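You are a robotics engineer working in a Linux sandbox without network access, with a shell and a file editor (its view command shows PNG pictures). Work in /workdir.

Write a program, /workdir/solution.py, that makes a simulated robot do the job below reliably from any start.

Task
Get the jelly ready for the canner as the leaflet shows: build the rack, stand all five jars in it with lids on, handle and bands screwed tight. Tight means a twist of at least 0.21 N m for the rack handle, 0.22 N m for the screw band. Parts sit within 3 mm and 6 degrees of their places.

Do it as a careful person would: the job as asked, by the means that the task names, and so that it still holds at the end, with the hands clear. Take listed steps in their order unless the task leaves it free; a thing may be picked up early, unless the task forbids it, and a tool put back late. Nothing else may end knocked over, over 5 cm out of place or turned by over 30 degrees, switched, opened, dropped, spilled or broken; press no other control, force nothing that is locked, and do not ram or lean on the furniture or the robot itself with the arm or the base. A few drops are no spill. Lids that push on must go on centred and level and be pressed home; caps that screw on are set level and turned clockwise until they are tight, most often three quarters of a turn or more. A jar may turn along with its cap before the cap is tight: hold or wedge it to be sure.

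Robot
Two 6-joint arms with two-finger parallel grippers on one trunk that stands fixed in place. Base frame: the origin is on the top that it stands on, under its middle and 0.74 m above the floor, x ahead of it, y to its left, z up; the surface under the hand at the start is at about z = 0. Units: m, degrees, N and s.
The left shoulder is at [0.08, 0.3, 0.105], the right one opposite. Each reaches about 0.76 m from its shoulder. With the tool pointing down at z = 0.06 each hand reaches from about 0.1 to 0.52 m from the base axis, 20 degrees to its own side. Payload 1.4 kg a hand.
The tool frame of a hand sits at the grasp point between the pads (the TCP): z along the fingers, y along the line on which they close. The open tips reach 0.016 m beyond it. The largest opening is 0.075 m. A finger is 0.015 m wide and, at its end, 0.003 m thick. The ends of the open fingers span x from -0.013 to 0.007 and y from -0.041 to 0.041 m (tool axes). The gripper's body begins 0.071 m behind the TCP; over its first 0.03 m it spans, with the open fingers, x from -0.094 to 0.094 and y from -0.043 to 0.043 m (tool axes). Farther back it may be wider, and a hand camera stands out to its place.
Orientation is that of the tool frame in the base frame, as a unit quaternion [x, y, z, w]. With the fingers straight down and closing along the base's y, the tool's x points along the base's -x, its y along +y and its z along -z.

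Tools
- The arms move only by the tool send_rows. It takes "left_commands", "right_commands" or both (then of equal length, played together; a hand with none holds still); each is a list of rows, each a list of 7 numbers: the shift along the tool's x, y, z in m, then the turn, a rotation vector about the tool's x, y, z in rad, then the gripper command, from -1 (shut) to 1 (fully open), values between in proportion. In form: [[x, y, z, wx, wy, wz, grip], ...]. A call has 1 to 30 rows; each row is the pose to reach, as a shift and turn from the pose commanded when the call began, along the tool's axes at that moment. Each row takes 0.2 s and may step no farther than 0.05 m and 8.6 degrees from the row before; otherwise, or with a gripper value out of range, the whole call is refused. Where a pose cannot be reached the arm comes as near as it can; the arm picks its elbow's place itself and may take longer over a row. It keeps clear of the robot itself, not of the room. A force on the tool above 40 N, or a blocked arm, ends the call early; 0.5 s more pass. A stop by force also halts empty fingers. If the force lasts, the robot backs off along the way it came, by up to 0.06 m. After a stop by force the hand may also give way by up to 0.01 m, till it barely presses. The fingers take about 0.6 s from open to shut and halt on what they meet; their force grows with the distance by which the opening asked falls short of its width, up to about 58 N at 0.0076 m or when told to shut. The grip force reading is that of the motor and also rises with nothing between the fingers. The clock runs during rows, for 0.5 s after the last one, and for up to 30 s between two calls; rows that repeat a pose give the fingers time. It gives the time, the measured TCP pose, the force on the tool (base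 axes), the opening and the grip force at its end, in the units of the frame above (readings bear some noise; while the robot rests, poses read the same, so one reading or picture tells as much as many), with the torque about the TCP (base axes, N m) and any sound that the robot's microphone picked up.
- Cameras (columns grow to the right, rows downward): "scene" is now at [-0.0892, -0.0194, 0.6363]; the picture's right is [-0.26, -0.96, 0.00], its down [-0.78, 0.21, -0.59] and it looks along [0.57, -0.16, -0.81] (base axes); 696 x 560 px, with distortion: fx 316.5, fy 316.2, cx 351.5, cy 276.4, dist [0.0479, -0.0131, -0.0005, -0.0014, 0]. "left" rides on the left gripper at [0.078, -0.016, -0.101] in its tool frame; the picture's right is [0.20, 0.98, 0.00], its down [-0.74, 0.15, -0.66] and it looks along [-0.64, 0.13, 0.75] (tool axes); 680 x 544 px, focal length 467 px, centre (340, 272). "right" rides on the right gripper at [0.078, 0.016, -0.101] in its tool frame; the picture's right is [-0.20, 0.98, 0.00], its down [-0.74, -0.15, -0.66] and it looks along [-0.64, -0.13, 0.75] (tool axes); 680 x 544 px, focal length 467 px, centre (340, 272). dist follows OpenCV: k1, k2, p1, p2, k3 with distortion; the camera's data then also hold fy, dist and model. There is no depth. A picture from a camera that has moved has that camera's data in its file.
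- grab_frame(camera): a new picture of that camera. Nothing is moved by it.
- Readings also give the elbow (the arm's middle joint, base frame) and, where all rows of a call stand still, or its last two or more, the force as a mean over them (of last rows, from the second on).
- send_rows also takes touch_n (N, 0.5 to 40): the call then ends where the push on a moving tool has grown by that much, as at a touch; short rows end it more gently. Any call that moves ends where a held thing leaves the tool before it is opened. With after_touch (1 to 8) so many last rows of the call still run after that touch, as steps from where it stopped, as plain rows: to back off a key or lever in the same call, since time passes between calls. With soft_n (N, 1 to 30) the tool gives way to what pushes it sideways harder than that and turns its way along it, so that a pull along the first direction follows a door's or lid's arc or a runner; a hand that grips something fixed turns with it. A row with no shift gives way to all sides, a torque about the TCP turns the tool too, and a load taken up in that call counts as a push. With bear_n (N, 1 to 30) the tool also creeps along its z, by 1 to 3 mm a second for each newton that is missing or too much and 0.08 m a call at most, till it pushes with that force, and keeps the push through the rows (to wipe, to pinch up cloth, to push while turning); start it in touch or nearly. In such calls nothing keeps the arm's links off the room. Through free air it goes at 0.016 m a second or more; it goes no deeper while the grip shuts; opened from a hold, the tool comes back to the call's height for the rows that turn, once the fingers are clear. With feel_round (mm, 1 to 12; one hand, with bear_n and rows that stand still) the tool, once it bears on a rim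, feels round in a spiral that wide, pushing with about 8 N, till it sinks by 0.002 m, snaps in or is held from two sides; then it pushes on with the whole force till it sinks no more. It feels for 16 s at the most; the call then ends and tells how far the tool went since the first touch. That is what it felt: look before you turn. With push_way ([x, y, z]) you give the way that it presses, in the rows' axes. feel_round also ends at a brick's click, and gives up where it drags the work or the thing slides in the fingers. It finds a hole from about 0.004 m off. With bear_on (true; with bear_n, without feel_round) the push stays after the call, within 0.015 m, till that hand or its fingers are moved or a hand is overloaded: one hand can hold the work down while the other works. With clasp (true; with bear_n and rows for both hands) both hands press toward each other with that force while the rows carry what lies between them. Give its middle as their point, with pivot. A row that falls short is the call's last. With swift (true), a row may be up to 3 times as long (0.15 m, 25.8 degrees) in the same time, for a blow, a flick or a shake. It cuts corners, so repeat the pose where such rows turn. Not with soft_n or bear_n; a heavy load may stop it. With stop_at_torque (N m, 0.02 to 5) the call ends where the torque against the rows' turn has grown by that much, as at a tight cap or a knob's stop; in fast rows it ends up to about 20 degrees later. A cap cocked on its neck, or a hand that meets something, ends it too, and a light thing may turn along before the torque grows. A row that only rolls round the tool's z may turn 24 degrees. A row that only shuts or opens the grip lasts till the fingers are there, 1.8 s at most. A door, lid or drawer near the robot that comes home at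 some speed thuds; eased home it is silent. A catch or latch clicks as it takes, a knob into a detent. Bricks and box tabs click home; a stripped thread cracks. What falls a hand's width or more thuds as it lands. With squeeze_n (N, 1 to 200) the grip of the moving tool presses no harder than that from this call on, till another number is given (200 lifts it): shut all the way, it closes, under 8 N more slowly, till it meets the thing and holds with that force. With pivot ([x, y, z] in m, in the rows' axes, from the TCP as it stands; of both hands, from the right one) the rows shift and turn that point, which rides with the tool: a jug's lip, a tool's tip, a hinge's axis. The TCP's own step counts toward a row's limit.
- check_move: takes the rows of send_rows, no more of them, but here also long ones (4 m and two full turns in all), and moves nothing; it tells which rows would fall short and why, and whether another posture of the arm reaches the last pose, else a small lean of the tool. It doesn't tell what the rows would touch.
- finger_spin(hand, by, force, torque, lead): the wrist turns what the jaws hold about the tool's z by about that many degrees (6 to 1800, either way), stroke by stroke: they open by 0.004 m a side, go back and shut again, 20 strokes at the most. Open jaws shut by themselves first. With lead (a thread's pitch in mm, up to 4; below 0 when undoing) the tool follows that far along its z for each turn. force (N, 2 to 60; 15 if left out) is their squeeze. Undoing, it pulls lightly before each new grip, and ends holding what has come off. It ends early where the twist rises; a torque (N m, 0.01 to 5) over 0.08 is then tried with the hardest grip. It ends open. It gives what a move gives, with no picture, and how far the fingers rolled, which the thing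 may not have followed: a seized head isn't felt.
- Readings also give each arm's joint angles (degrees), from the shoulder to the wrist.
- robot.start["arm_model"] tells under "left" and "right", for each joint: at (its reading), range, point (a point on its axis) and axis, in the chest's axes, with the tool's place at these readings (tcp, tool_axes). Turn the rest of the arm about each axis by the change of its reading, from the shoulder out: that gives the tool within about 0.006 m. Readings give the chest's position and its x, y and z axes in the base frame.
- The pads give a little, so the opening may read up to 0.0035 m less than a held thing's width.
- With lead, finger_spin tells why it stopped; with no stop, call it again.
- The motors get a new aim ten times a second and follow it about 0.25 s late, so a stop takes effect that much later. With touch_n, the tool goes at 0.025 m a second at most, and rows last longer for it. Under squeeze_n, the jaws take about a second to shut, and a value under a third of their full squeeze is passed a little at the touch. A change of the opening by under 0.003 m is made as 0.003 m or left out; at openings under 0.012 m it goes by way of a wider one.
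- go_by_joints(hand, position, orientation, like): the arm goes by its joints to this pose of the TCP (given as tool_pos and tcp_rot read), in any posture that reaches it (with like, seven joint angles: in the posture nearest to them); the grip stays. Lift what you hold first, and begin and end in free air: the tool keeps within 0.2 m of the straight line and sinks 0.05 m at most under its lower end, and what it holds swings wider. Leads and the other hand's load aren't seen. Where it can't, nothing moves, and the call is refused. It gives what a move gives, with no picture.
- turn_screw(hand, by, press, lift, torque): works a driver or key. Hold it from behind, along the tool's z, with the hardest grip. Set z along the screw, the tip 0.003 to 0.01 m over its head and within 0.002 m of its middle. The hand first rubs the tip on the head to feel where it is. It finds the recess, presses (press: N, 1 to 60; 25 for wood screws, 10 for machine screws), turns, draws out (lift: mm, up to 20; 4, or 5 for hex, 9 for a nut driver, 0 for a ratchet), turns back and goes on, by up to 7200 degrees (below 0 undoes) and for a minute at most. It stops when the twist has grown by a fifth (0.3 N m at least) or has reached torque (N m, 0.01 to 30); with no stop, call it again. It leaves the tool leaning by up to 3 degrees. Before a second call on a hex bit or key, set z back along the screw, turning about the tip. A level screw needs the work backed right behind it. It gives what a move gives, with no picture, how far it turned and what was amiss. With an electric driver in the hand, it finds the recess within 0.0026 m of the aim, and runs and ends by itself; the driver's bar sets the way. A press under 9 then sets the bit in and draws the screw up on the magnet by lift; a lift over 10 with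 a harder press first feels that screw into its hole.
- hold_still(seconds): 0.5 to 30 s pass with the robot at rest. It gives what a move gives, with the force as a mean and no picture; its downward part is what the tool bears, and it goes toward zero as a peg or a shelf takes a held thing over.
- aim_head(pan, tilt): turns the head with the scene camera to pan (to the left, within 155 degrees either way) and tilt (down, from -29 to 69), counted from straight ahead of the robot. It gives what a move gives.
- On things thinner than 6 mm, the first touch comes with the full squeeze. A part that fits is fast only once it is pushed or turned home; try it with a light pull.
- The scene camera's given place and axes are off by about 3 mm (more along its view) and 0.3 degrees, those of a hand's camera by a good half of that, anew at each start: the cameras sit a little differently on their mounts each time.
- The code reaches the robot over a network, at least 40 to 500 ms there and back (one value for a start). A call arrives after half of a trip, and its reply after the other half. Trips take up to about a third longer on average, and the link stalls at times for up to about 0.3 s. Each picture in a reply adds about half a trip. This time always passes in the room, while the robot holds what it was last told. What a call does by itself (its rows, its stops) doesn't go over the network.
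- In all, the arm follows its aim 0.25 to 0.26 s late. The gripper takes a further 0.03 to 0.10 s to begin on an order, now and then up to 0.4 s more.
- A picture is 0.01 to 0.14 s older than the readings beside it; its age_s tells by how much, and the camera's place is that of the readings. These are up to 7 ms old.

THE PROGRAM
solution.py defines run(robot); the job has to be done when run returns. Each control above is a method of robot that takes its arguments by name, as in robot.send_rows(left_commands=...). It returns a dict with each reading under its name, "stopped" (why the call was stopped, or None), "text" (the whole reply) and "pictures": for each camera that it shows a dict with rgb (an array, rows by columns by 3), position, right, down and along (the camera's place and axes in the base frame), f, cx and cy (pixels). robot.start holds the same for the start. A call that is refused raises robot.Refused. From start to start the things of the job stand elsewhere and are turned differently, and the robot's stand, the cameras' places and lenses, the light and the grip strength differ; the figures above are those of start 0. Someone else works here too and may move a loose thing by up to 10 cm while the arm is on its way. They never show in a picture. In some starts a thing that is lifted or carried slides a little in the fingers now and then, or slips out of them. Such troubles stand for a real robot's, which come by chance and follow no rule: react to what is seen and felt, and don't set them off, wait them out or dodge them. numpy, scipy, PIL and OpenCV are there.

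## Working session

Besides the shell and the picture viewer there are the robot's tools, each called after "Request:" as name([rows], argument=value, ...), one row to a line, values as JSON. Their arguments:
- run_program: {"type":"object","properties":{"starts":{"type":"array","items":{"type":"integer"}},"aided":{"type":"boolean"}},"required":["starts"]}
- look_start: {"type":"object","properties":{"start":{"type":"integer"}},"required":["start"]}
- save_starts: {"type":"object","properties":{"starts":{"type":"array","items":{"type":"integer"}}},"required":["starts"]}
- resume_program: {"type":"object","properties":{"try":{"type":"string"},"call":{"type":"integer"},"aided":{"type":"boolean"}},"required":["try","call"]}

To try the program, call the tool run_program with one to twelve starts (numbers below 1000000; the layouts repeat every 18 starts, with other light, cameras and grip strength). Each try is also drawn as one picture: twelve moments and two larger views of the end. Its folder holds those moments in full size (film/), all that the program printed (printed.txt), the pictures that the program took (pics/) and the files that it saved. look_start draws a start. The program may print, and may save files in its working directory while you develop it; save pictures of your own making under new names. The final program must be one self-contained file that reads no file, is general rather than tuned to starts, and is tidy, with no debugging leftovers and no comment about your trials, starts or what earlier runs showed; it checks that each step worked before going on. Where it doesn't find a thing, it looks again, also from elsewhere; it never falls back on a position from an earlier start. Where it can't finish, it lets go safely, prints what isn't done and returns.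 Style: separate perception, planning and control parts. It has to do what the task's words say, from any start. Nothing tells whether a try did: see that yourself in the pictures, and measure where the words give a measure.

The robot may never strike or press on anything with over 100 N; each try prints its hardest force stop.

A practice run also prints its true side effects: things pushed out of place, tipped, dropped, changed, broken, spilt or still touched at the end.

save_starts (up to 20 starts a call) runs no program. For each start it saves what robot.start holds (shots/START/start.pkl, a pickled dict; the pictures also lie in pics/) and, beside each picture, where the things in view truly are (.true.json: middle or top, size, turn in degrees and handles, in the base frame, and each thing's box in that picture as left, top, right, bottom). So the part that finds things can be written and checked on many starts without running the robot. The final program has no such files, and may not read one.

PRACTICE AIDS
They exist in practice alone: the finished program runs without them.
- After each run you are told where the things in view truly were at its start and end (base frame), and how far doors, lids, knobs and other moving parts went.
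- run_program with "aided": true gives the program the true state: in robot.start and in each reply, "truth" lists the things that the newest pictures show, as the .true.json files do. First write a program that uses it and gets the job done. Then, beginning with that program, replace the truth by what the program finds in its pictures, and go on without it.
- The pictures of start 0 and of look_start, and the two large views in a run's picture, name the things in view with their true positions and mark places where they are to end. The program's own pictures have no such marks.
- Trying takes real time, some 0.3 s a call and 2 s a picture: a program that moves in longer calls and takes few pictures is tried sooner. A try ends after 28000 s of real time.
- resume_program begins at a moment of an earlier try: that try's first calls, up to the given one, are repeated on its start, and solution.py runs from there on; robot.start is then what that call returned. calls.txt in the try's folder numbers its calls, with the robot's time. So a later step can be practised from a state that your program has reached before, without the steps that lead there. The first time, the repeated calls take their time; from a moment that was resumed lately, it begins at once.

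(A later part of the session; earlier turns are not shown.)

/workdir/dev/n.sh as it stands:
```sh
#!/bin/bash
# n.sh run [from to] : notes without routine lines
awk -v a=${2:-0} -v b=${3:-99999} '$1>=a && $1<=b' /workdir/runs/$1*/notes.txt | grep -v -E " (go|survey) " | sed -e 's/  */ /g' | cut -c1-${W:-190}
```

Request:
run_program(starts=[18,19,21,27,28,48,32,35], aided=true)

```text
start 18: the program ran to its end; ended at 1076 s after 503 calls; force stops 0; side effects: none; picture: runs/039_start18/film.png
truly, at the start (base frame, m): canning rack plate middle [0.323, -0.193, 0.026], turned 8.0 degrees; rack spacer middle [0.484, -0.102, 0.013], turned -142.0 degrees; jar divider middle [0.406, -0.475, 0.015], turned -90.0 degrees; small jelly jar middle [0.472, 0.203, 0.039], turned -90.0 degrees; flat jar lid middle [0.397, 0.027, 0.019], turned -90.0 degrees; small jelly jar middle [0.472, 0.115, 0.039], turned -90.0 degrees; flat jar lid middle [0.322, 0.203, 0.019], turned -90.0 degrees; small jelly jar middle [0.495, 0.01, 0.039], turned 158.0 degrees; flat jar lid middle [0.322, 0.115, 0.019], turned -90.0 degrees; small jelly jar middle [0.397, 0.203, 0.039], turned -90.0 degrees; flat jar lid middle [0.322, 0.027, 0.019], turned -90.0 degrees; small jelly jar middle [0.397, 0.115, 0.039], turned -90.0 degrees; flat jar lid middle [0.247, 0.203, 0.019], turned -90.0 degrees; screw band middle [0.141, 0.092, 0.007], turned 70.0 degrees; screw band middle [0.147, 0.004, 0.007], turned -56.0 degrees; screw band middle [0.254, -0.546, 0.015], turned 3.0 degrees
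truly, at the end (base frame, m): canning rack plate middle [0.393, -0.215, 0.026], turned 0.0 degrees; rack spacer middle [0.393, -0.215, 0.019], turned -125.0 degrees; jar divider middle [0.398, -0.213, 0.039], turned -73.0 degrees; small jelly jar middle [0.456, -0.195, 0.037], turned 169.0 degrees; flat jar lid middle [0.397, 0.027, 0.019], turned -90.0 degrees; small jelly jar middle [0.351, -0.267, 0.037], turned -99.0 degrees; flat jar lid middle [0.322, 0.203, 0.019], turned -90.0 degrees; small jelly jar middle [0.33, -0.195, 0.037], turned 156.0 degrees; flat jar lid middle [0.322, 0.115, 0.019], turned -90.0 degrees; small jelly jar middle [0.432, -0.269, 0.037], turned 169.0 degrees; flat jar lid middle [0.426, -0.226, 0.048], turned -91.0 degrees; small jelly jar middle [0.394, -0.148, 0.037], turned -131.0 degrees; flat jar lid middle [0.247, 0.203, 0.019], turned -90.0 degrees; rack handle middle [0.393, -0.215, 0.102], turned -100.0 degrees; screw band middle [0.141, 0.092, 0.007], turned 70.0 degrees; screw band middle [0.147, 0.004, 0.007], turned -56.0 degrees
Setback: the right arm was stopped: stopped in row 1 (right hand): the held thing left the tool; the commanded pose is now the measured one.
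Setback: the lid doesn't go into its place.
Setback: no room to set the lid down.
Setback: no room to set the lid down.
Setback: no room to set the lid down.
Setback: no room to set the lid down.
Setback: no room to set the lid down.
Setback: no room to set the lid down.
Setback: no room to set the lid down.
Not done: 5 lid(s) not in the rack; 5 band(s) not in the rack.
t=1075 calls=503 pics=102 real=1761 cpu=69

start 19: the program ran to its end; ended at 1690 s after 937 calls; force stops 0; side effects: none; picture: runs/039_start19/film.png
truly, at the start (base frame, m): canning rack plate middle [0.372, 0.178, 0.026], turned -161.0 degrees; rack spacer middle [0.378, 0.031, 0.009], turned -1.0 degrees; jar divider middle [0.406, -0.125, 0.015], turned -90.0 degrees; small jelly jar middle [0.505, 0.567, 0.039], turned 130.0 degrees; flat jar lid middle [0.397, 0.377, 0.019], turned -90.0 degrees; small jelly jar middle [0.486, 0.477, 0.039], turned 59.0 degrees; flat jar lid middle [0.322, 0.553, 0.019], turned -90.0 degrees; small jelly jar middle [0.472, 0.377, 0.039], turned -90.0 degrees; flat jar lid middle [0.322, 0.465, 0.019], turned -90.0 degrees; small jelly jar middle [0.397, 0.553, 0.039], turned -90.0 degrees; flat jar lid middle [0.322, 0.377, 0.019], turned -90.0 degrees; small jelly jar middle [0.397, 0.465, 0.039], turned -90.0 degrees; flat jar lid middle [0.247, 0.553, 0.019], turned -90.0 degrees; rack handle middle [0.433, -0.268, 0.016], turned -108.0 degrees; screw band middle [0.25, 0.431, 0.015], turned 164.0 degrees; screw band middle [0.254, 0.352, 0.015], turned -176.0 degrees
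truly, at the end (base frame, m): canning rack plate middle [0.372, 0.178, 0.026], turned -167.0 degrees; rack spacer middle [0.372, 0.178, 0.019], turned -121.0 degrees; jar divider middle [0.378, 0.177, 0.039], turned -96.0 degrees; small jelly jar middle [0.438, 0.169, 0.037], turned 45.0 degrees; flat jar lid middle [0.494, 0.346, 0.07], turned 13.0 degrees; small jelly jar middle [0.324, 0.223, 0.037], turned -146.0 degrees; flat jar lid middle [0.438, 0.17, 0.068], turned 7.0 degrees; small jelly jar middle [0.494, 0.346, 0.039], turned -52.0 degrees; flat jar lid middle [0.391, 0.113, 0.069], turned -131.0 degrees; small jelly jar middle [0.398, 0.239, 0.037], turned 61.0 degrees; flat jar lid middle [0.397, 0.239, 0.068], turned -96.0 degrees; small jelly jar middle [0.387, 0.114, 0.037], turned 138.0 degrees; flat jar lid middle [0.324, 0.223, 0.068], turned -174.0 degrees; rack handle middle [0.372, 0.178, 0.102], turned -178.0 degrees; screw band middle [0.494, 0.346, 0.071], turned 143.0 degrees; screw band middle [0.232, 0.075, 0.007], turned 114.0 degrees
Setback: the handle is not where it was.
Setback: the lid doesn't go into its place.
Setback: the lid doesn't sit well.
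Setback: the lid doesn't go into its place.
Setback: the lid doesn't sit well.
Setback: the band is not where it was.
Setback: the band or its place doesn't show.
Setback: the band is not where it was.
Setback: the band or its place doesn't show.
Setback: the band or its place doesn't show.
Setback: the band or its place doesn't show.
Not done: 5 band(s) not in the rack.
t=1690 calls=937 pics=219 real=2996 cpu=139

start 21: the program ran to its end; ended at 250 s after 111 calls; force stops 0; side effects: none; picture: runs/039_start21/film.png
truly, at the start (base frame, m): canning rack plate middle [0.369, 0.19, 0.026], turned -97.0 degrees; rack spacer middle [0.398, 0.04, 0.009], turned 7.0 degrees; jar divider middle [0.406, -0.125, 0.015], turned -90.0 degrees; small jelly jar middle [0.504, 0.559, 0.039], turned 153.0 degrees; flat jar lid middle [0.397, 0.377, 0.019], turned -90.0 degrees; small jelly jar middle [0.491, 0.462, 0.039], turned 77.0 degrees; flat jar lid middle [0.322, 0.553, 0.019], turned -90.0 degrees; small jelly jar middle [0.472, 0.377, 0.039], turned -90.0 degrees; flat jar lid middle [0.322, 0.465, 0.019], turned -90.0 degrees; small jelly jar middle [0.397, 0.553, 0.039], turned -90.0 degrees; flat jar lid middle [0.322, 0.377, 0.019], turned -90.0 degrees; small jelly jar middle [0.397, 0.465, 0.039], turned -90.0 degrees; flat jar lid middle [0.247, 0.553, 0.019], turned -90.0 degrees; rack handle middle [0.486, -0.237, 0.064], turned -90.0 degrees; screw band middle [0.047, 0.472, 0.007], turned 93.0 degrees; screw band middle [0.173, 0.366, 0.007], turned 87.0 degrees
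truly, at the end (base frame, m): canning rack plate middle [0.369, 0.19, 0.026], turned -97.0 degrees; rack spacer middle [0.398, 0.04, 0.009], turned 7.0 degrees; jar divider middle [0.406, -0.125, 0.015], turned -90.0 degrees; small jelly jar middle [0.504, 0.559, 0.039], turned 153.0 degrees; flat jar lid middle [0.397, 0.377, 0.019], turned -90.0 degrees; small jelly jar middle [0.491, 0.462, 0.039], turned 77.0 degrees; flat jar lid middle [0.322, 0.553, 0.019], turned -90.0 degrees; small jelly jar middle [0.472, 0.377, 0.039], turned -90.0 degrees; flat jar lid middle [0.322, 0.465, 0.019], turned -90.0 degrees; small jelly jar middle [0.397, 0.553, 0.039], turned -90.0 degrees; flat jar lid middle [0.322, 0.377, 0.019], turned -90.0 degrees; small jelly jar middle [0.397, 0.465, 0.039], turned -90.0 degrees; flat jar lid middle [0.247, 0.553, 0.019], turned -90.0 degrees; rack handle middle [0.486, -0.237, 0.064], turned -90.0 degrees; screw band middle [0.047, 0.472, 0.007], turned 93.0 degrees; screw band middle [0.173, 0.366, 0.007], turned 87.0 degrees
Setback: the spacer is not where it was.
Setback: no spacer is within reach.
Setback: no spacer is within reach.
Setback: no spacer is within reach.
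Setback: the spacer is not where it was.
Setback: the spacer is not where it was.
Not done: 1 spacer(s) not in the rack; 1 divider(s) not in the rack; 1 handle(s) not in the rack; 5 jar(s) not in the rack; 5 lid(s) not in the rack; 5 band(s) not in the rack.
t=250 calls=111 pics=50 real=331 cpu=36

start 27: the program ran to its end; ended at 985 s after 503 calls; force stops 0; side effects: jr glass0 is still touched; picture: runs/039_start27/film.png
truly, at the start (base frame, m): canning rack plate middle [0.303, -0.149, 0.026], turned -80.0 degrees; rack spacer middle [0.456, -0.262, 0.009], turned -5.0 degrees; jar divider middle [0.406, -0.425, 0.015], turned -90.0 degrees; small jelly jar middle [0.469, 0.273, 0.039], turned -79.0 degrees; flat jar lid middle [0.397, 0.077, 0.019], turned -90.0 degrees; small jelly jar middle [0.526, 0.159, 0.036], turned -31.0 degrees; flat jar lid middle [0.322, 0.253, 0.019], turned -90.0 degrees; small jelly jar middle [0.474, -0.036, 0.031], turned 99.0 degrees; flat jar lid middle [0.322, 0.165, 0.019], turned -90.0 degrees; small jelly jar middle [0.397, 0.253, 0.039], turned -90.0 degrees; flat jar lid middle [0.322, 0.077, 0.019], turned -90.0 degrees; small jelly jar middle [0.397, 0.165, 0.039], turned -90.0 degrees; flat jar lid middle [0.247, 0.253, 0.019], turned -90.0 degrees; rack handle middle [0.332, -0.557, 0.018], turned -153.0 degrees; screw band middle [0.103, 0.109, 0.007], turned -139.0 degrees; screw band middle [0.203, 0.034, 0.011], turned -82.0 degrees
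truly, at the end (base frame, m): canning rack plate middle [0.317, -0.16, 0.026], turned -78.0 degrees; rack spacer middle [0.317, -0.16, 0.019], turned 5.0 degrees; jar divider middle [0.318, -0.153, 0.039], turned -6.0 degrees; small jelly jar middle [0.463, 0.275, 0.083], turned -78.0 degrees; flat jar lid middle [0.397, 0.077, 0.019], turned -90.0 degrees; small jelly jar middle [0.381, -0.147, 0.037], turned -159.0 degrees; flat jar lid middle [0.322, 0.253, 0.019], turned -90.0 degrees; small jelly jar middle [0.474, -0.036, 0.031], turned 99.0 degrees; flat jar lid middle [0.322, 0.165, 0.019], turned -90.0 degrees; small jelly jar middle [0.257, -0.133, 0.037], turned 163.0 degrees; flat jar lid middle [0.322, 0.077, 0.019], turned -90.0 degrees; small jelly jar middle [0.326, -0.093, 0.037], turned -147.0 degrees; flat jar lid middle [0.247, 0.253, 0.019], turned -90.0 degrees; rack handle middle [0.317, -0.16, 0.107], turned 146.0 degrees; screw band middle [0.103, 0.109, 0.007], turned -139.0 degrees; screw band middle [0.203, 0.034, 0.011], turned -82.0 degrees
Setback: the handle doesn't go into its place.
Setback: the handle doesn't show in its place.
Setback: the handle doesn't show in its place.
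Setback: the handle doesn't show in its place.
Setback: the handle doesn't show in its place.
Setback: the handle doesn't show in its place.
Setback: the handle doesn't show in its place.
Setback: the jar is not where it was.
Setback: the left arm finds no free way.
Setback: the jar doesn't go into its place.
Setback: the left arm finds no free way.
Setback: the left arm finds no free way.
CAP ['2 jar(s) not in the rack', '5 lid(s) not in the rack', '5 band(s) not in the rack', 'a handle not screwed tight']
t=985 calls=503 pics=128 real=1502 cpu=96

start 28: the program ran to its end; ended at 3548 s after 1806 calls; force stops 0; side effects: none; picture: runs/039_start28/film.png
truly, at the start (base frame, m): canning rack plate middle [0.382, -0.161, 0.026], turned -93.0 degrees; rack spacer middle [0.439, -0.304, 0.013], turned 128.0 degrees; jar divider middle [0.406, -0.475, 0.015], turned -90.0 degrees; small jelly jar middle [0.472, 0.203, 0.039], turned -90.0 degrees; flat jar lid middle [0.397, 0.027, 0.019], turned -90.0 degrees; small jelly jar middle [0.488, 0.087, 0.039], turned -66.0 degrees; flat jar lid middle [0.322, 0.203, 0.019], turned -90.0 degrees; small jelly jar middle [0.488, -0.004, 0.039], turned -159.0 degrees; flat jar lid middle [0.322, 0.115, 0.019], turned -90.0 degrees; small jelly jar middle [0.397, 0.203, 0.039], turned -90.0 degrees; flat jar lid middle [0.322, 0.027, 0.019], turned -90.0 degrees; small jelly jar middle [0.397, 0.115, 0.039], turned -90.0 degrees; flat jar lid middle [0.247, 0.203, 0.019], turned -90.0 degrees; rack handle middle [0.39, -0.629, 0.013], turned -91.0 degrees; screw band middle [0.045, 0.137, 0.007], turned 159.0 degrees; screw band middle [0.123, 0.035, 0.007], turned 126.0 degrees
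truly, at the end (base frame, m): canning rack plate middle [0.379, -0.159, 0.026], turned -94.0 degrees; rack spacer middle [0.379, -0.158, 0.019], turned 134.0 degrees; jar divider middle [0.38, -0.153, 0.039], turned -22.0 degrees; small jelly jar middle [0.445, -0.162, 0.037], turned 57.0 degrees; flat jar lid middle [0.404, -0.097, 0.067], turned -178.0 degrees; small jelly jar middle [0.181, -0.174, 0.026], turned -37.0 degrees; small jelly jar middle [0.404, -0.096, 0.037], turned 110.0 degrees; flat jar lid middle [0.445, -0.163, 0.067], turned 123.0 degrees; small jelly jar middle [0.394, -0.223, 0.037], turned -63.0 degrees; flat jar lid middle [0.395, -0.223, 0.068], turned -171.0 degrees; small jelly jar middle [0.322, -0.191, 0.037], turned -114.0 degrees; flat jar lid middle [0.322, -0.192, 0.067], turned -144.0 degrees; rack handle middle [0.379, -0.159, 0.102], turned -138.0 degrees; screw band middle [0.321, -0.116, 0.013], turned -99.0 degrees; screw band middle [0.322, -0.191, 0.064], turned 14.0 degrees; screw band middle [0.445, -0.162, 0.064], turned 127.0 degrees
Setback: the lid doesn't go into its place.
Setback: the band or its place doesn't show.
Setback: the band is not where it was.
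Setback: the band is not where it was.
Setback: the band or its place doesn't show.
Setback: the band or its place doesn't show.
Setback: the band or its place doesn't show.
Setback: the band or its place doesn't show.
Setback: the band doesn't sit well.
Setback: the band is not where it was.
Setback: the band is not where it was.
Setback: no band is within reach.
CAP ['2 band(s) not in the rack']
t=3548 calls=1806 pics=505 real=5815 cpu=296

start 48: the program ran to its end; ended at 2984 s after 1609 calls; force stops 0; side effects: none; picture: runs/039_start48/film.png
truly, at the start (base frame, m): canning rack plate middle [0.3, 0.02, 0.026], turned -90.0 degrees; rack spacer middle [0.452, 0.012, 0.013], turned 37.0 degrees; jar divider middle [0.356, -0.275, 0.015], turned -90.0 degrees; small jelly jar middle [0.422, 0.403, 0.039], turned -90.0 degrees; flat jar lid middle [0.347, 0.227, 0.019], turned -90.0 degrees; small jelly jar middle [0.422, 0.315, 0.039], turned -90.0 degrees; flat jar lid middle [0.272, 0.403, 0.019], turned -90.0 degrees; small jelly jar middle [0.435, 0.201, 0.039], turned -62.0 degrees; flat jar lid middle [0.272, 0.315, 0.019], turned -90.0 degrees; small jelly jar middle [0.347, 0.403, 0.039], turned -90.0 degrees; flat jar lid middle [0.272, 0.227, 0.019], turned -90.0 degrees; small jelly jar middle [0.347, 0.315, 0.039], turned -90.0 degrees; rack handle middle [0.421, -0.41, 0.018], turned -83.0 degrees; screw band middle [0.153, 0.278, 0.013], turned -61.0 degrees; screw band middle [0.182, 0.195, 0.015], turned 57.0 degrees; screw band middle [0.102, -0.154, 0.007], turned -113.0 degrees
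truly, at the end (base frame, m): canning rack plate middle [0.301, 0.024, 0.026], turned -90.0 degrees; rack spacer middle [0.3, 0.024, 0.019], turned -16.0 degrees; jar divider middle [0.303, 0.03, 0.039], turned -18.0 degrees; small jelly jar middle [0.247, 0.064, 0.037], turned 127.0 degrees; flat jar lid middle [0.381, 0.097, 0.007], turned -126.0 degrees; small jelly jar middle [0.368, 0.024, 0.037], turned 9.0 degrees; flat jar lid middle [0.367, 0.024, 0.067], turned 89.0 degrees; small jelly jar middle [0.322, -0.039, 0.037], turned -117.0 degrees; flat jar lid middle [0.323, -0.038, 0.067], turned 155.0 degrees; small jelly jar middle [0.32, 0.088, 0.037], turned -52.0 degrees; flat jar lid middle [0.248, -0.015, 0.067], turned 155.0 degrees; small jelly jar middle [0.247, -0.014, 0.037], turned 159.0 degrees; flat jar lid middle [0.246, 0.064, 0.067], turned 55.0 degrees; rack handle middle [0.301, 0.024, 0.102], turned 110.0 degrees; screw band middle [0.32, 0.088, 0.064], turned -131.0 degrees; screw band middle [0.247, -0.014, 0.064], turned -133.0 degrees
Setback: the jar is not where it was.
Setback: the jar is not where it was.
Setback: the right arm was stopped: stopped in row 1 (right hand): the held thing left the tool; the commanded pose is now the measured one.
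Setback: the sealed jar is not where it was.
Setback: the sealed jar is not where it was.
Setback: the fingers missed the band.
Setback: the band or its place doesn't show.
Setback: the band doesn't go into its place.
Setback: the band or its place doesn't show.
Setback: the band doesn't go into its place.
The rack is built and all five jars are sealed.
t=2984 calls=1609 pics=321 real=5914 cpu=241

start 32: the program ran to its end; ended at 1625 s after 826 calls; force stops 0; side effects: none; picture: runs/039_start32/film.png
truly, at the start (base frame, m): canning rack plate middle [0.353, -0.119, 0.026], turned 178.0 degrees; rack spacer middle [0.398, -0.267, 0.013], turned -32.0 degrees; jar divider middle [0.406, -0.425, 0.015], turned -90.0 degrees; small jelly jar middle [0.526, 0.253, 0.036], turned 93.0 degrees; flat jar lid middle [0.397, 0.077, 0.019], turned -90.0 degrees; small jelly jar middle [0.489, 0.167, 0.039], turned -60.0 degrees; flat jar lid middle [0.322, 0.253, 0.019], turned -90.0 degrees; small jelly jar middle [0.485, 0.061, 0.039], turned -144.0 degrees; flat jar lid middle [0.322, 0.165, 0.019], turned -90.0 degrees; small jelly jar middle [0.383, 0.242, 0.039], turned -92.0 degrees; flat jar lid middle [0.322, 0.077, 0.019], turned -90.0 degrees; small jelly jar middle [0.397, 0.165, 0.039], turned -90.0 degrees; flat jar lid middle [0.247, 0.253, 0.019], turned -90.0 degrees; rack handle middle [0.486, -0.537, 0.064], turned -90.0 degrees; screw band middle [0.087, 0.143, 0.007], turned 47.0 degrees; screw band middle [0.2, 0.1, 0.013], turned -127.0 degrees
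truly, at the end (base frame, m): canning rack plate middle [0.354, -0.119, 0.026], turned 176.0 degrees; jar divider middle [0.359, -0.114, 0.039], turned -40.0 degrees; small jelly jar middle [0.526, 0.253, 0.036], turned 93.0 degrees; small jelly jar middle [0.205, -0.159, 0.026], turned 175.0 degrees; small jelly jar middle [0.29, -0.135, 0.037], turned -157.0 degrees; flat jar lid middle [0.291, -0.135, 0.068], turned -135.0 degrees; small jelly jar middle [0.32, -0.062, 0.037], turned 33.0 degrees; flat jar lid middle [0.203, -0.19, 0.025], turned 175.0 degrees; flat jar lid middle [0.247, 0.253, 0.019], turned -90.0 degrees; rack handle middle [0.354, -0.119, 0.102], turned -49.0 degrees; screw band middle [0.087, 0.143, 0.007], turned 47.0 degrees; screw band middle [0.203, -0.186, 0.026], turned -5.0 degrees; screw band middle [0.32, -0.062, 0.064], turned -45.0 degrees; screw band middle [0.208, -0.475, 0.014], turned -110.0 degrees; screw band middle [0.171, -0.304, 0.007], turned -79.0 degrees; green parts board middle [0.36, 0.165, 0.009], turned -90.0 degrees
Setback: the left arm was stopped: stopped in row 8 (left hand): the held thing left the tool; the commanded pose is now the measured one.
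Setback: no jar is within reach.
Setback: the jar lies otherwise than it seemed to.
Setback: no jar is within reach.
Setback: no jar is within reach.
Setback: the jar is not where it was.
Setback: the jar is not where it was.
Setback: the right arm was stopped: stopped in row 1 (right hand): the held thing left the tool; the commanded pose is now the measured one.
Setback: the sealed jar lies otherwise than it seemed to.
Setback: the right arm was stopped: stopped in row 11 (right hand): the held thing left the tool; the commanded pose is now the measured one.
Setback: the sealed jar lies otherwise than it seemed to.
Setback: the sealed jar lies otherwise than it seemed to.
CAP ['2 jar(s) not in the rack', '2 lid(s) not in the rack', '3 band(s) not in the rack', '1 sealed jar(s) not in the rack']
t=1625 calls=826 pics=191 real=2775 cpu=128

start 35: the program ran to its end; ended at 2356 s after 1337 calls; force stops 0; side effects: jr band1 is still touched; picture: runs/039_start35/film.png
truly, at the start (base frame, m): canning rack plate middle [0.35, -0.13, 0.026], turned -90.0 degrees; rack spacer middle [0.496, -0.211, 0.013], turned -93.0 degrees; jar divider middle [0.391, -0.404, 0.015], turned -49.0 degrees; small jelly jar middle [0.472, 0.253, 0.039], turned -90.0 degrees; flat jar lid middle [0.397, 0.077, 0.019], turned -90.0 degrees; small jelly jar middle [0.472, 0.165, 0.039], turned -90.0 degrees; flat jar lid middle [0.322, 0.253, 0.019], turned -90.0 degrees; small jelly jar middle [0.472, 0.077, 0.039], turned -90.0 degrees; flat jar lid middle [0.322, 0.165, 0.019], turned -90.0 degrees; small jelly jar middle [0.397, 0.253, 0.039], turned -90.0 degrees; flat jar lid middle [0.322, 0.077, 0.019], turned -90.0 degrees; small jelly jar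 middle [0.397, 0.165, 0.039], turned -90.0 degrees; flat jar lid middle [0.247, 0.253, 0.019], turned -90.0 degrees; rack handle middle [0.637, -0.484, 0.013], turned -65.0 degrees; screw band middle [0.191, 0.169, 0.011], turned -36.0 degrees; screw band middle [0.222, 0.026, 0.012], turned 133.0 degrees
truly, at the end (base frame, m): canning rack plate middle [0.349, -0.128, 0.026], turned -92.0 degrees; rack spacer middle [0.349, -0.128, 0.019], turned -147.0 degrees; jar divider middle [0.352, -0.121, 0.039], turned -20.0 degrees; small jelly jar middle [0.417, -0.13, 0.037], turned 125.0 degrees; flat jar lid middle [0.299, -0.086, 0.067], turned -169.0 degrees; small jelly jar middle [0.369, -0.191, 0.037], turned 116.0 degrees; flat jar lid middle [0.314, 0.18, 0.017], turned -89.0 degrees; small jelly jar middle [0.298, -0.17, 0.053], turned -102.0 degrees; flat jar lid middle [0.416, -0.131, 0.068], turned -100.0 degrees; small jelly jar middle [0.298, -0.086, 0.037], turned 134.0 degrees; flat jar lid middle [0.373, -0.066, 0.067], turned 158.0 degrees; small jelly jar middle [0.373, -0.065, 0.037], turned 20.0 degrees; flat jar lid middle [0.367, -0.194, 0.069], turned -92.0 degrees; rack handle middle [0.349, -0.128, 0.102], turned -70.0 degrees; screw band middle [0.298, -0.086, 0.064], turned 49.0 degrees; screw band middle [0.417, -0.13, 0.085], turned 58.0 degrees
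Setback: the spacer lies otherwise than it seemed to.
Setback: the lid doesn't sit well.
Setback: the lid or its place doesn't show.
Setback: the lid or its place doesn't show.
Setback: the lid or its place doesn't show.
Setback: the lid is not where it was.
Setback: no lid is within reach.
Setback: no lid is within reach.
Setback: the band doesn't go into its place.
Setback: the band doesn't go into its place.
Setback: the band doesn't go into its place.
Setback: the band doesn't go into its place.
CAP ['1 lid(s) not in the rack', '3 band(s) not in the rack']
t=2356 calls=1337 pics=293 real=4318 cpu=266
```

```bash
cd /workdir; W=175 dev/n.sh 039_start18 | grep -v " stroke " | awk '$1>880' | head -60;  W=175 dev/n.sh 039_start18 | grep -B8 -A3 "stopped stopped"
```

```text
 898 #415 p88 locate jar fit=0.63 (467,215,4.6 t1) moved=(-8.3 13.9 -3.4|0.9 1.1 0.1) T[jel +4,-12 z8 y-90 t0]
 901 #417 p89 locate jar fit=0.82 (469,214,2.9 t1) moved=(1.9 -0.9 -1.7|1.0 0.7 0.0) T[jel +2,-11 z8 y-90 t0]
 906 #419 p89 shut width=42.20 miss=(0.5 -1.0 1.3|-0.2 -0.1 -0.2) moved=(0.2 -2.1 -0.3|-0.2 -0.2 0.1)
 913 #423 p90 in hand jar fit=0.71 moved=(-0.5 0.6 -0.3|-0.1 0.6 0.0)
 919 #425 p90 set down (309,-65,-0.2 t0) T[jel -2,-3 z0 y-140 t0]
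 924 #429 p91 HOP jar right grip0 lean10 from (310,-65,0.0 t0) to 0 (460,-188,6.0 t0) cost 0.9 q[ 43 17 9 -35 1 3]
 944 #434 p92 locate jar fit=0.69 (310,-68,4.4 t0) moved=(0.2 -2.8 4.4|0.1 0.1 0.0) T[jel -2,+0 z0 y-140 t0]
 947 #436 p93 locate jar fit=0.72 (310,-68,5.2 t0) moved=(-0.2 0.1 0.7|-0.0 0.0 0.0) T[jel -2,-0 z0 y-140 t0]
 952 #438 p93 shut width=42.90 miss=(0.6 0.0 -0.4|-0.3 0.0 -0.2) moved=(-1.2 -0.8 -0.8|0.1 0.5 0.1)
 960 #443 p94 in hand jar fit=0.65 moved=(-0.7 0.6 0.9|-0.2 0.1 0.0)
 960 #443 p94 rack fit=0.54 moved=(0.4 -1.2 0.9|0.0 -0.1 -0.2)
 960 #443 p94 aim miss=(0.1 -0.9 0.0|0.0 -0.1 -0.3)
 964 #444 p94 trim n=1 miss=[0.23 0.63]
 968 #445 p94 lowered sunk=11.10 off=[-1.83 -1.61] T[jel -5,-7 z20 y170 t2]
 972 #447 p94 slid above=2.92
 976 #451 p95 rack fit=0.42 moved=(0.8 -2.3 2.2|-0.2 -0.1 -0.2)
 976 #451 p95 racked fit=0.71 moved=(-1.2 0.3 1.3|0.1 0.2 -0.0)
 976 #451 p95 SEATED jar place=0 off=(-1.1 0.7 1.3|0.1 0.2 -0.0) T[jel -5,-4 z6 y169 t0] T[pla -68,-23 z0 y0 t0]
 976 #452 p96 HOP lid right grip0 lean10 from (324,24,19.0 t0) to 0 (460,-192,68.0 t0) cost 0.1 q[ 51 34 -10 -34 0 1]
 985 #455 p97 locate lid fit=0.80 (324,29,22.4 t1) moved=(0.4 4.8 3.4|0.5 -0.3 0.0) T[lid -2,-2 z17 y-90 t0]
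 987 #457 p98 locate lid fit=0.85 (323,27,24.8 t0) moved=(-1.0 -1.3 2.3|0.3 -0.1 -0.0) T[lid -1,-0 z17 y-90 t0]
 992 #459 p98 shut width=42.90 miss=(0.5 -0.2 0.4|-0.1 -0.0 -0.0) moved=(-0.4 0.1 -3.2|0.1 -0.0 0.1)
 999 #463 p99 in hand lid fit=0.71 moved=(-1.1 0.3 0.4|-0.3 0.3 0.1)
 999 #463 p99 racked fit=0.66 moved=(-0.0 1.5 2.7|0.2 0.5 0.0)
 999 #463 p99 aim miss=(-0.3 0.7 0.0|-0.4 0.1 0.0)
 1005 #466 p99 trim n=3 miss=[-0.45 0.20]
 1008 #467 p99 lowered sunk=-4.26 off=[-0.19 0.47] T[lid -5,-6 z72 y-152 t1]
 1011 #470 p100 in hand lid fit=0.70 moved=(0.1 0.1 -0.2|-0.1 0.2 0.0)
 1011 #470 p100 racked fit=0.67 moved=(0.2 -1.1 3.0|0.2 0.6 0.0)
 1011 #470 p100 aim miss=(0.1 -0.8 -0.0|-0.5 0.3 0.1)
 1020 #474 p100 trim n=4 miss=[-0.13 -0.37]
 1023 #475 p100 lowered sunk=-4.21 off=[-0.35 -0.07] T[lid -6,-3 z71 y-151 t1]
 1026 #478 p101 in hand lid fit=0.62 moved=(-0.2 -0.0 0.3|-0.1 -0.3 0.0)
 1026 #478 p101 racked fit=0.71 moved=(0.1 0.6 2.6|0.1 0.5 0.0)
 1026 #478 p101 aim miss=(-1.1 -0.0 0.0|-0.3 1.2 -0.2)
 1029 #479 p101 trim n=1 miss=[0.21 -0.28]
 1031 #480 p101 lowered sunk=-4.30 off=[0.15 -0.88] T[lid -5,-4 z71 y-151 t2]
 1035 #483 p102 in hand lid fit=0.69 moved=(0.2 0.1 -0.3|0.0 0.3 0.0)
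 1035 #483 p102 racked fit=0.67 moved=(-0.1 0.1 2.9|0.1 0.4 0.0)
 1035 #483 p102 aim miss=(-0.7 0.1 0.0|-0.0 0.3 0.1)
 1045 #488 p102 trim n=5 miss=[-0.47 -0.45]
 1048 #489 p102 lowered sunk=-5.27 off=[1.22 0.64] T[lid -3,-3 z73 y-153 t1]
 1052 #491 p102 SETBACK no room to set the lid down recover:2491 < attempt:2498
 1053 #492 p102 SETBACK no room to set the lid down recover:2491 < attempt:2498
 1055 #493 p102 SETBACK no room to set the lid down recover:2491 < attempt:2498
 1057 #494 p102 SETBACK no room to set the lid down recover:2491 < attempt:2498
 1058 #495 p102 SETBACK no room to set the lid down recover:2491 < attempt:2498
 1060 #496 p102 SETBACK no room to set the lid down recover:2491 < attempt:2498
 1062 #497 p102 SETBACK no room to set the lid down recover:2491 < attempt:2498
 1063 #498 p102 stopped stopped in row 3 (right hand): the force on the tool changed by as much as was asked; the commanded pose now lies on the row's line, as far along as th
 584 #282 p59 lowered sunk=9.93 off=[-0.4 2.7] T[jel -3,-3 z24 y-128 t2]
 588 #284 p59 slid above=0.21
 592 #288 p60 plate n=23 moved=(-0.1 0.6 -0.7|-0.1 0.1 0.5)
 592 #288 p60 racked fit=0.60 moved=(1.0 -0.0 0.9|-0.0 -0.1 0.0)
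 592 #288 p60 SEATED jar place=1 off=(0.9 -0.4 0.9|-0.1 -0.1 0.0) T[jel -1,-3 z6 y-131 t0] T[pla -2,-70 z0 y1 t0]
 592 #289 p61 HOP jar right grip0 lean40 from (474,113,8.0 t0) to 2 (333,-191,6.0 t0) cost 1.7 q[ 46 45 -29 -56 4 4]
 618 #295 p62 locate jar fit=0.75 (471,118,13.4 t0) moved=(-2.8 5.7 5.4|0.5 -0.1 -0.0) T[jel +1,-3 z8 y-90 t0]
 621 #297 p63 locate jar fit=0.68 (471,119,13.8 t0) moved=(0.0 0.4 0.4|0.4 0.2 0.0) T[jel +1,-3 z8 y-90 t0]
 628 #300 p63 stopped stopped in row 1 (right hand): the held thing left the tool; the commanded pose is now the measured one force=[0.20 0.50 -0.60] torque=[0.00 -0.01 -0.05]
 630 #302 p63 SETBACK the right arm was stopped: stopped in row 1 (right hand): the held thing left the tool; the commanded pose is now the measured one send:1805 < shut:1871 
 648 #309 p64 HOP jar left grip0 lean40 from (499,9,8.0 t0) to 2 (333,-191,6.0 t0) cost 1.7 q[-34 31 -5 -65 -3 -3]
 658 #312 p65 locate jar fit=0.65 (496,18,5.1 t1) moved=(-3.2 9.6 -2.9|0.5 0.3 0.0) T[jel -1,-8 z8 y158 t0]
--
 1048 #489 p102 lowered sunk=-5.27 off=[1.22 0.64] T[lid -3,-3 z73 y-153 t1]
 1052 #491 p102 SETBACK no room to set the lid down recover:2491 < attempt:2498
 1053 #492 p102 SETBACK no room to set the lid down recover:2491 < attempt:2498
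 1055 #493 p102 SETBACK no room to set the lid down recover:2491 < attempt:2498
 1057 #494 p102 SETBACK no room to set the lid down recover:2491 < attempt:2498
 1058 #495 p102 SETBACK no room to set the lid down recover:2491 < attempt:2498
 1060 #496 p102 SETBACK no room to set the lid down recover:2491 < attempt:2498
 1062 #497 p102 SETBACK no room to set the lid down recover:2491 < attempt:2498
 1063 #498 p102 stopped stopped in row 3 (right hand): the force on the tool changed by as much as was asked; the commanded pose now lies on the row's line, as far along as th
```

```bash
cd /workdir; ls; wc -l dev/src/*; cat dev/lib.py; cat dev/n.sh; cat dev/watch.py
```

```text
__pycache__
dev
pics
runs
shots
solution.py
start0
tmp
    16 dev/src/00_head.py
   159 dev/src/10_kin.py
   185 dev/src/20_view.py
   211 dev/src/21_fit.py
    38 dev/src/22_hand.py
   143 dev/src/23_parts.py
   105 dev/src/24_survey.py
   213 dev/src/25_world.py
   161 dev/src/26_close.py
   185 dev/src/30_room.py
   272 dev/src/31_plan.py
   239 dev/src/40_arm.py
   284 dev/src/41_hand.py
   337 dev/src/50_job.py
  2548 total
import sys, glob, os, pickle, cv2, numpy as np
np.set_printoptions(precision=3,suppress=True,linewidth=190)
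exec(''.join(open(f).read() for f in sorted(glob.glob('/workdir/dev/src/*.py'))))
def load(run):
    run=sorted(glob.glob(f'/workdir/runs/{run}*'))[0]
    log=pickle.load(open(run+'/log.pkl','rb'))
    fs=sorted([f for f in glob.glob(f'{run}/pics/*.png') if not os.path.basename(f).startswith('000_')],key=lambda f:int(os.path.basename(f).split('_')[0]))
    pics=[e for e in log if 'pic' in e]
    fs=fs[len(fs)-len(pics):]
    for e,f in zip(pics,fs):
        e['cam']=list(e['pic'])[0]; e['p']=e['pic'][e['cam']]; e['file']=f
    return log,[None]+pics
def picture(e): return dict(e['p'],rgb=cv2.imread(e['file'])[:,:,::-1].copy())
def view_of(e):
    v=View(picture(e),e['state'][e['cam']]['cam'] if e['cam']!='scene' and 'state' in e else None)
    return v
def grid(ims,cols,out):
    ims=list(ims)
    while len(ims)%cols: ims.append(np.zeros_like(ims[0]))
    cv2.imwrite(f'/workdir/tmp/{out}.png',np.vstack([np.hstack(ims[i:i+cols]) for i in range(0,len(ims),cols)])[:,:,::-1])
def show(v,items,Z=3,S=110,c=None,asp=.7):
    P=[trace(v,sh,F)[1] for sh,F in items]; c=np.vstack(P).mean(0).round() if c is None else np.array(c)
    im=cv2.warpAffine(v.rgb,np.array([[Z,0,-Z*(c[0]-S)+(Z-1)/2],[0,Z,-Z*(c[1]-S*asp)+(Z-1)/2]],float),(int(2*S*Z),int(2*asp*S*Z)),flags=cv2.INTER_CUBIC)
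    for px,col in zip(P,((0,0,255),(0,255,0),(255,0,255),(0,255,255))*9):
        for p in px: cv2.circle(im,tuple(((p-(c-(S,S*asp)))*Z+(Z-1)/2).round().astype(int)),2 if Z>2 else 1,col,-1)
    return im
def hview(e):
    v=view_of(e); st=e['state'][e['cam']]; hide_hand(v,st['tool'],st['width']); return v,st['tool']
def world_of(e):
    w=World(); d=e['world']; K={k.name:k for k in KINDS+(SEALED_JAR,)}
    w.mats,w.leaflet,w.rack,w.cloth,w.pucks=d['mats'],d['leaflet'],d['rack'],d['cloth'],d['pucks']
    w.loose=[Part(K[n],F,s) for n,F,s in d['loose']]; w.ghosts=[Part(K[n],F,s) for n,F,s in d['ghosts']]
    w.placed={(K[n],p):F for (n,p),F in d['placed'].items()}; w.tight={(K[n],p) for n,p in d['tight']}; w.sealed=d.get('sealed',set()); w.upset={K[n] for n in d.get('upset',())}
    return w
def note(*a,**k): pass
def loose_of(w,kind,near=None):
    ps=[p for p in w.loose if p.kind is kind]
    return ps[0] if near is None else min(ps,key=lambda p:distance(p.middle,near))
def tru(e,name): return [(t['centre'],t['yaw'],t['tilt']) for t in e['truth'] if name in t['name']]
#!/bin/bash
# n.sh run [from to] : notes without routine lines
awk -v a=${2:-0} -v b=${3:-99999} '$1>=a && $1<=b' /workdir/runs/$1*/notes.txt | grep -v -E " (go|survey) " | sed -e 's/  */ /g' | cut -c1-${W:-190}

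# ---- development only ----
import pickle, time, traceback
np.set_printoptions(precision=2, suppress=True, linewidth=220)
TRUE_NAMES = {'jar': 'jelly', 'sealed jar': 'jelly'}
class Watch:
    log = []; truth = []; t = 0; ncall = 0; npic = 0; job = None; lines = []; t0 = time.time(); marks = []
def _fmt(k, v):
    if k in ('truth', 'truth2'):
        kind, F = v; name = kind if isinstance(kind, str) else TRUE_NAMES.get(kind.name, kind.name)
        c = F[:3, 3] if isinstance(kind, str) else Part(kind, F).middle
        ts = sorted([t for t in Watch.truth if name in t['name']], key=lambda t: distance(t['centre'], c))[:1]
        return ''.join('T[%s %+.0f,%+.0f z%.0f y%d t%d]' % (name[:3], *((np.array(t['centre']) - c)[:2] * 1e3), 1e3 * t['foot_top_z'][0], t['yaw'], t['tilt']) for t in ts)
    if k == 'hop':
        held = inverse(v.tool) @ v.frame
        return '%s grip%d lean%.0f from %s to %s %s cost %.1f q%s' % (v.side, v.part.kind.grips.index(v.grip), np.degrees(np.arctan2(-held[0, 2], -held[2, 2])), _fmt('', v.frame), v.spot.place, _fmt('', v.spot.frame), v.cost, np.degrees(solve_joints(v.side, v.tool)).round().astype(int))
    if k == 'world':
        return ' '.join('%s%s(%.0f,%.0f)' % (p.kind.name[0], '' if p.upright else '_', *p.middle[:2] * 1e3) for p in v.loose)
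    if k == 'trace': return ' < '.join('%s:%d' % (f.name, f.lineno) for f in traceback.extract_tb(__import__('sys').exc_info()[2])[::-1])
    if isinstance(v, np.ndarray) and v.shape == (4, 4): return '(%.0f,%.0f,%.1f t%.0f)' % (*v[:3, 3] * 1e3, np.degrees(np.arccos(np.clip(v[2, 2], -1, 1))))
    if isinstance(v, np.ndarray) and v.shape == (6,) and k in ('moved', 'miss', 'off'): return '%s=(%.1f %.1f %.1f|%.1f %.1f %.1f)' % (k, *v[:3] * 1e3, *np.degrees(v[3:]))
    if isinstance(v, np.ndarray): return '%s=[%s]' % (k, ' '.join(('%.1f' if np.abs(v).max() > 2 else '%.2f') % x for x in v.ravel()))
    return '%s=%.2f' % (k, v) if isinstance(v, float) else '%s=%s' % (k, v)
def note(*words, **kw):
    line = '%5.0f #%d p%d ' % (Watch.t, Watch.ncall, Watch.npic) + ' '.join(words) + ' ' + ' '.join(_fmt(k, v) for k, v in kw.items())
    Watch.lines.append(line)
    if Watch.job:
        with open('notes.txt', 'a') as f: f.write(line + '\n')
def dump_world(w):
    P = lambda p: (p.kind.name, p.frame.copy(), p.sure)
    return dict(mats=w.mats, leaflet=w.leaflet, rack=w.rack, cloth=w.cloth, pucks=list(w.pucks), loose=[P(p) for p in w.loose], ghosts=[P(p) for p in w.ghosts],
                placed={(k.name, p): f for (k, p), f in w.placed.items()}, tight={(k.name, p) for k, p in w.tight}, sealed=set(w.sealed), upset={k.name for k in w.upset})
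class Cap(Exception): pass
class Spy:
    def __init__(s, robot): s._r = robot; s.start = robot.start; s.Refused = robot.Refused
    def __getattr__(s, name):
        f = getattr(s._r, name)
        def g(**kw):
            if Watch.t > 4000 or Watch.job.setbacks > 11: raise Cap()
            r = f(**kw); Watch.ncall += 1; Watch.t = r.get('t', Watch.t)
            if r.get('truth') is not None: Watch.truth = r['truth']
            if r.get('sound'): note('SOUND', str(r['sound']))
            if r.get('pictures'):
                Watch.npic += 1; job = Watch.job
                Watch.log.append(dict(npic=Watch.npic, ncall=Watch.ncall, t=Watch.t, truth=r.get('truth'), pic={c: {k: v for k, v in p.items() if k != 'rgb'} for c, p in r['pictures'].items()}, world=dump_world(job.world),
                    state={side: dict(tool=h.tool, q=h.q, cam=h.tool @ h.model.mount, width=h.width, values=h.model.values, cargo=h.cargo and (h.cargo.kind.name, h.cargo.frame.copy(), h.cargo.kind is SEALED_JAR)) for side, h in job.hands.items()}))
                if Watch.npic % 20 == 0: pickle.dump(Watch.log, open('log.pkl', 'wb'))
            return r
        return g
def watch(job):
    Watch.job = job; job.link.robot = Spy(job.link.robot)
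_run = run
def run(robot):
    try: _run(robot)
    except Cap: print('CAP', Watch.job.world.undone())
    finally:
        pickle.dump(Watch.log, open('log.pkl', 'wb')); print('t=%.0f calls=%d pics=%d real=%.0f cpu=%.0f' % (Watch.t, Watch.ncall, Watch.npic, time.time() - Watch.t0, time.process_time()))
```

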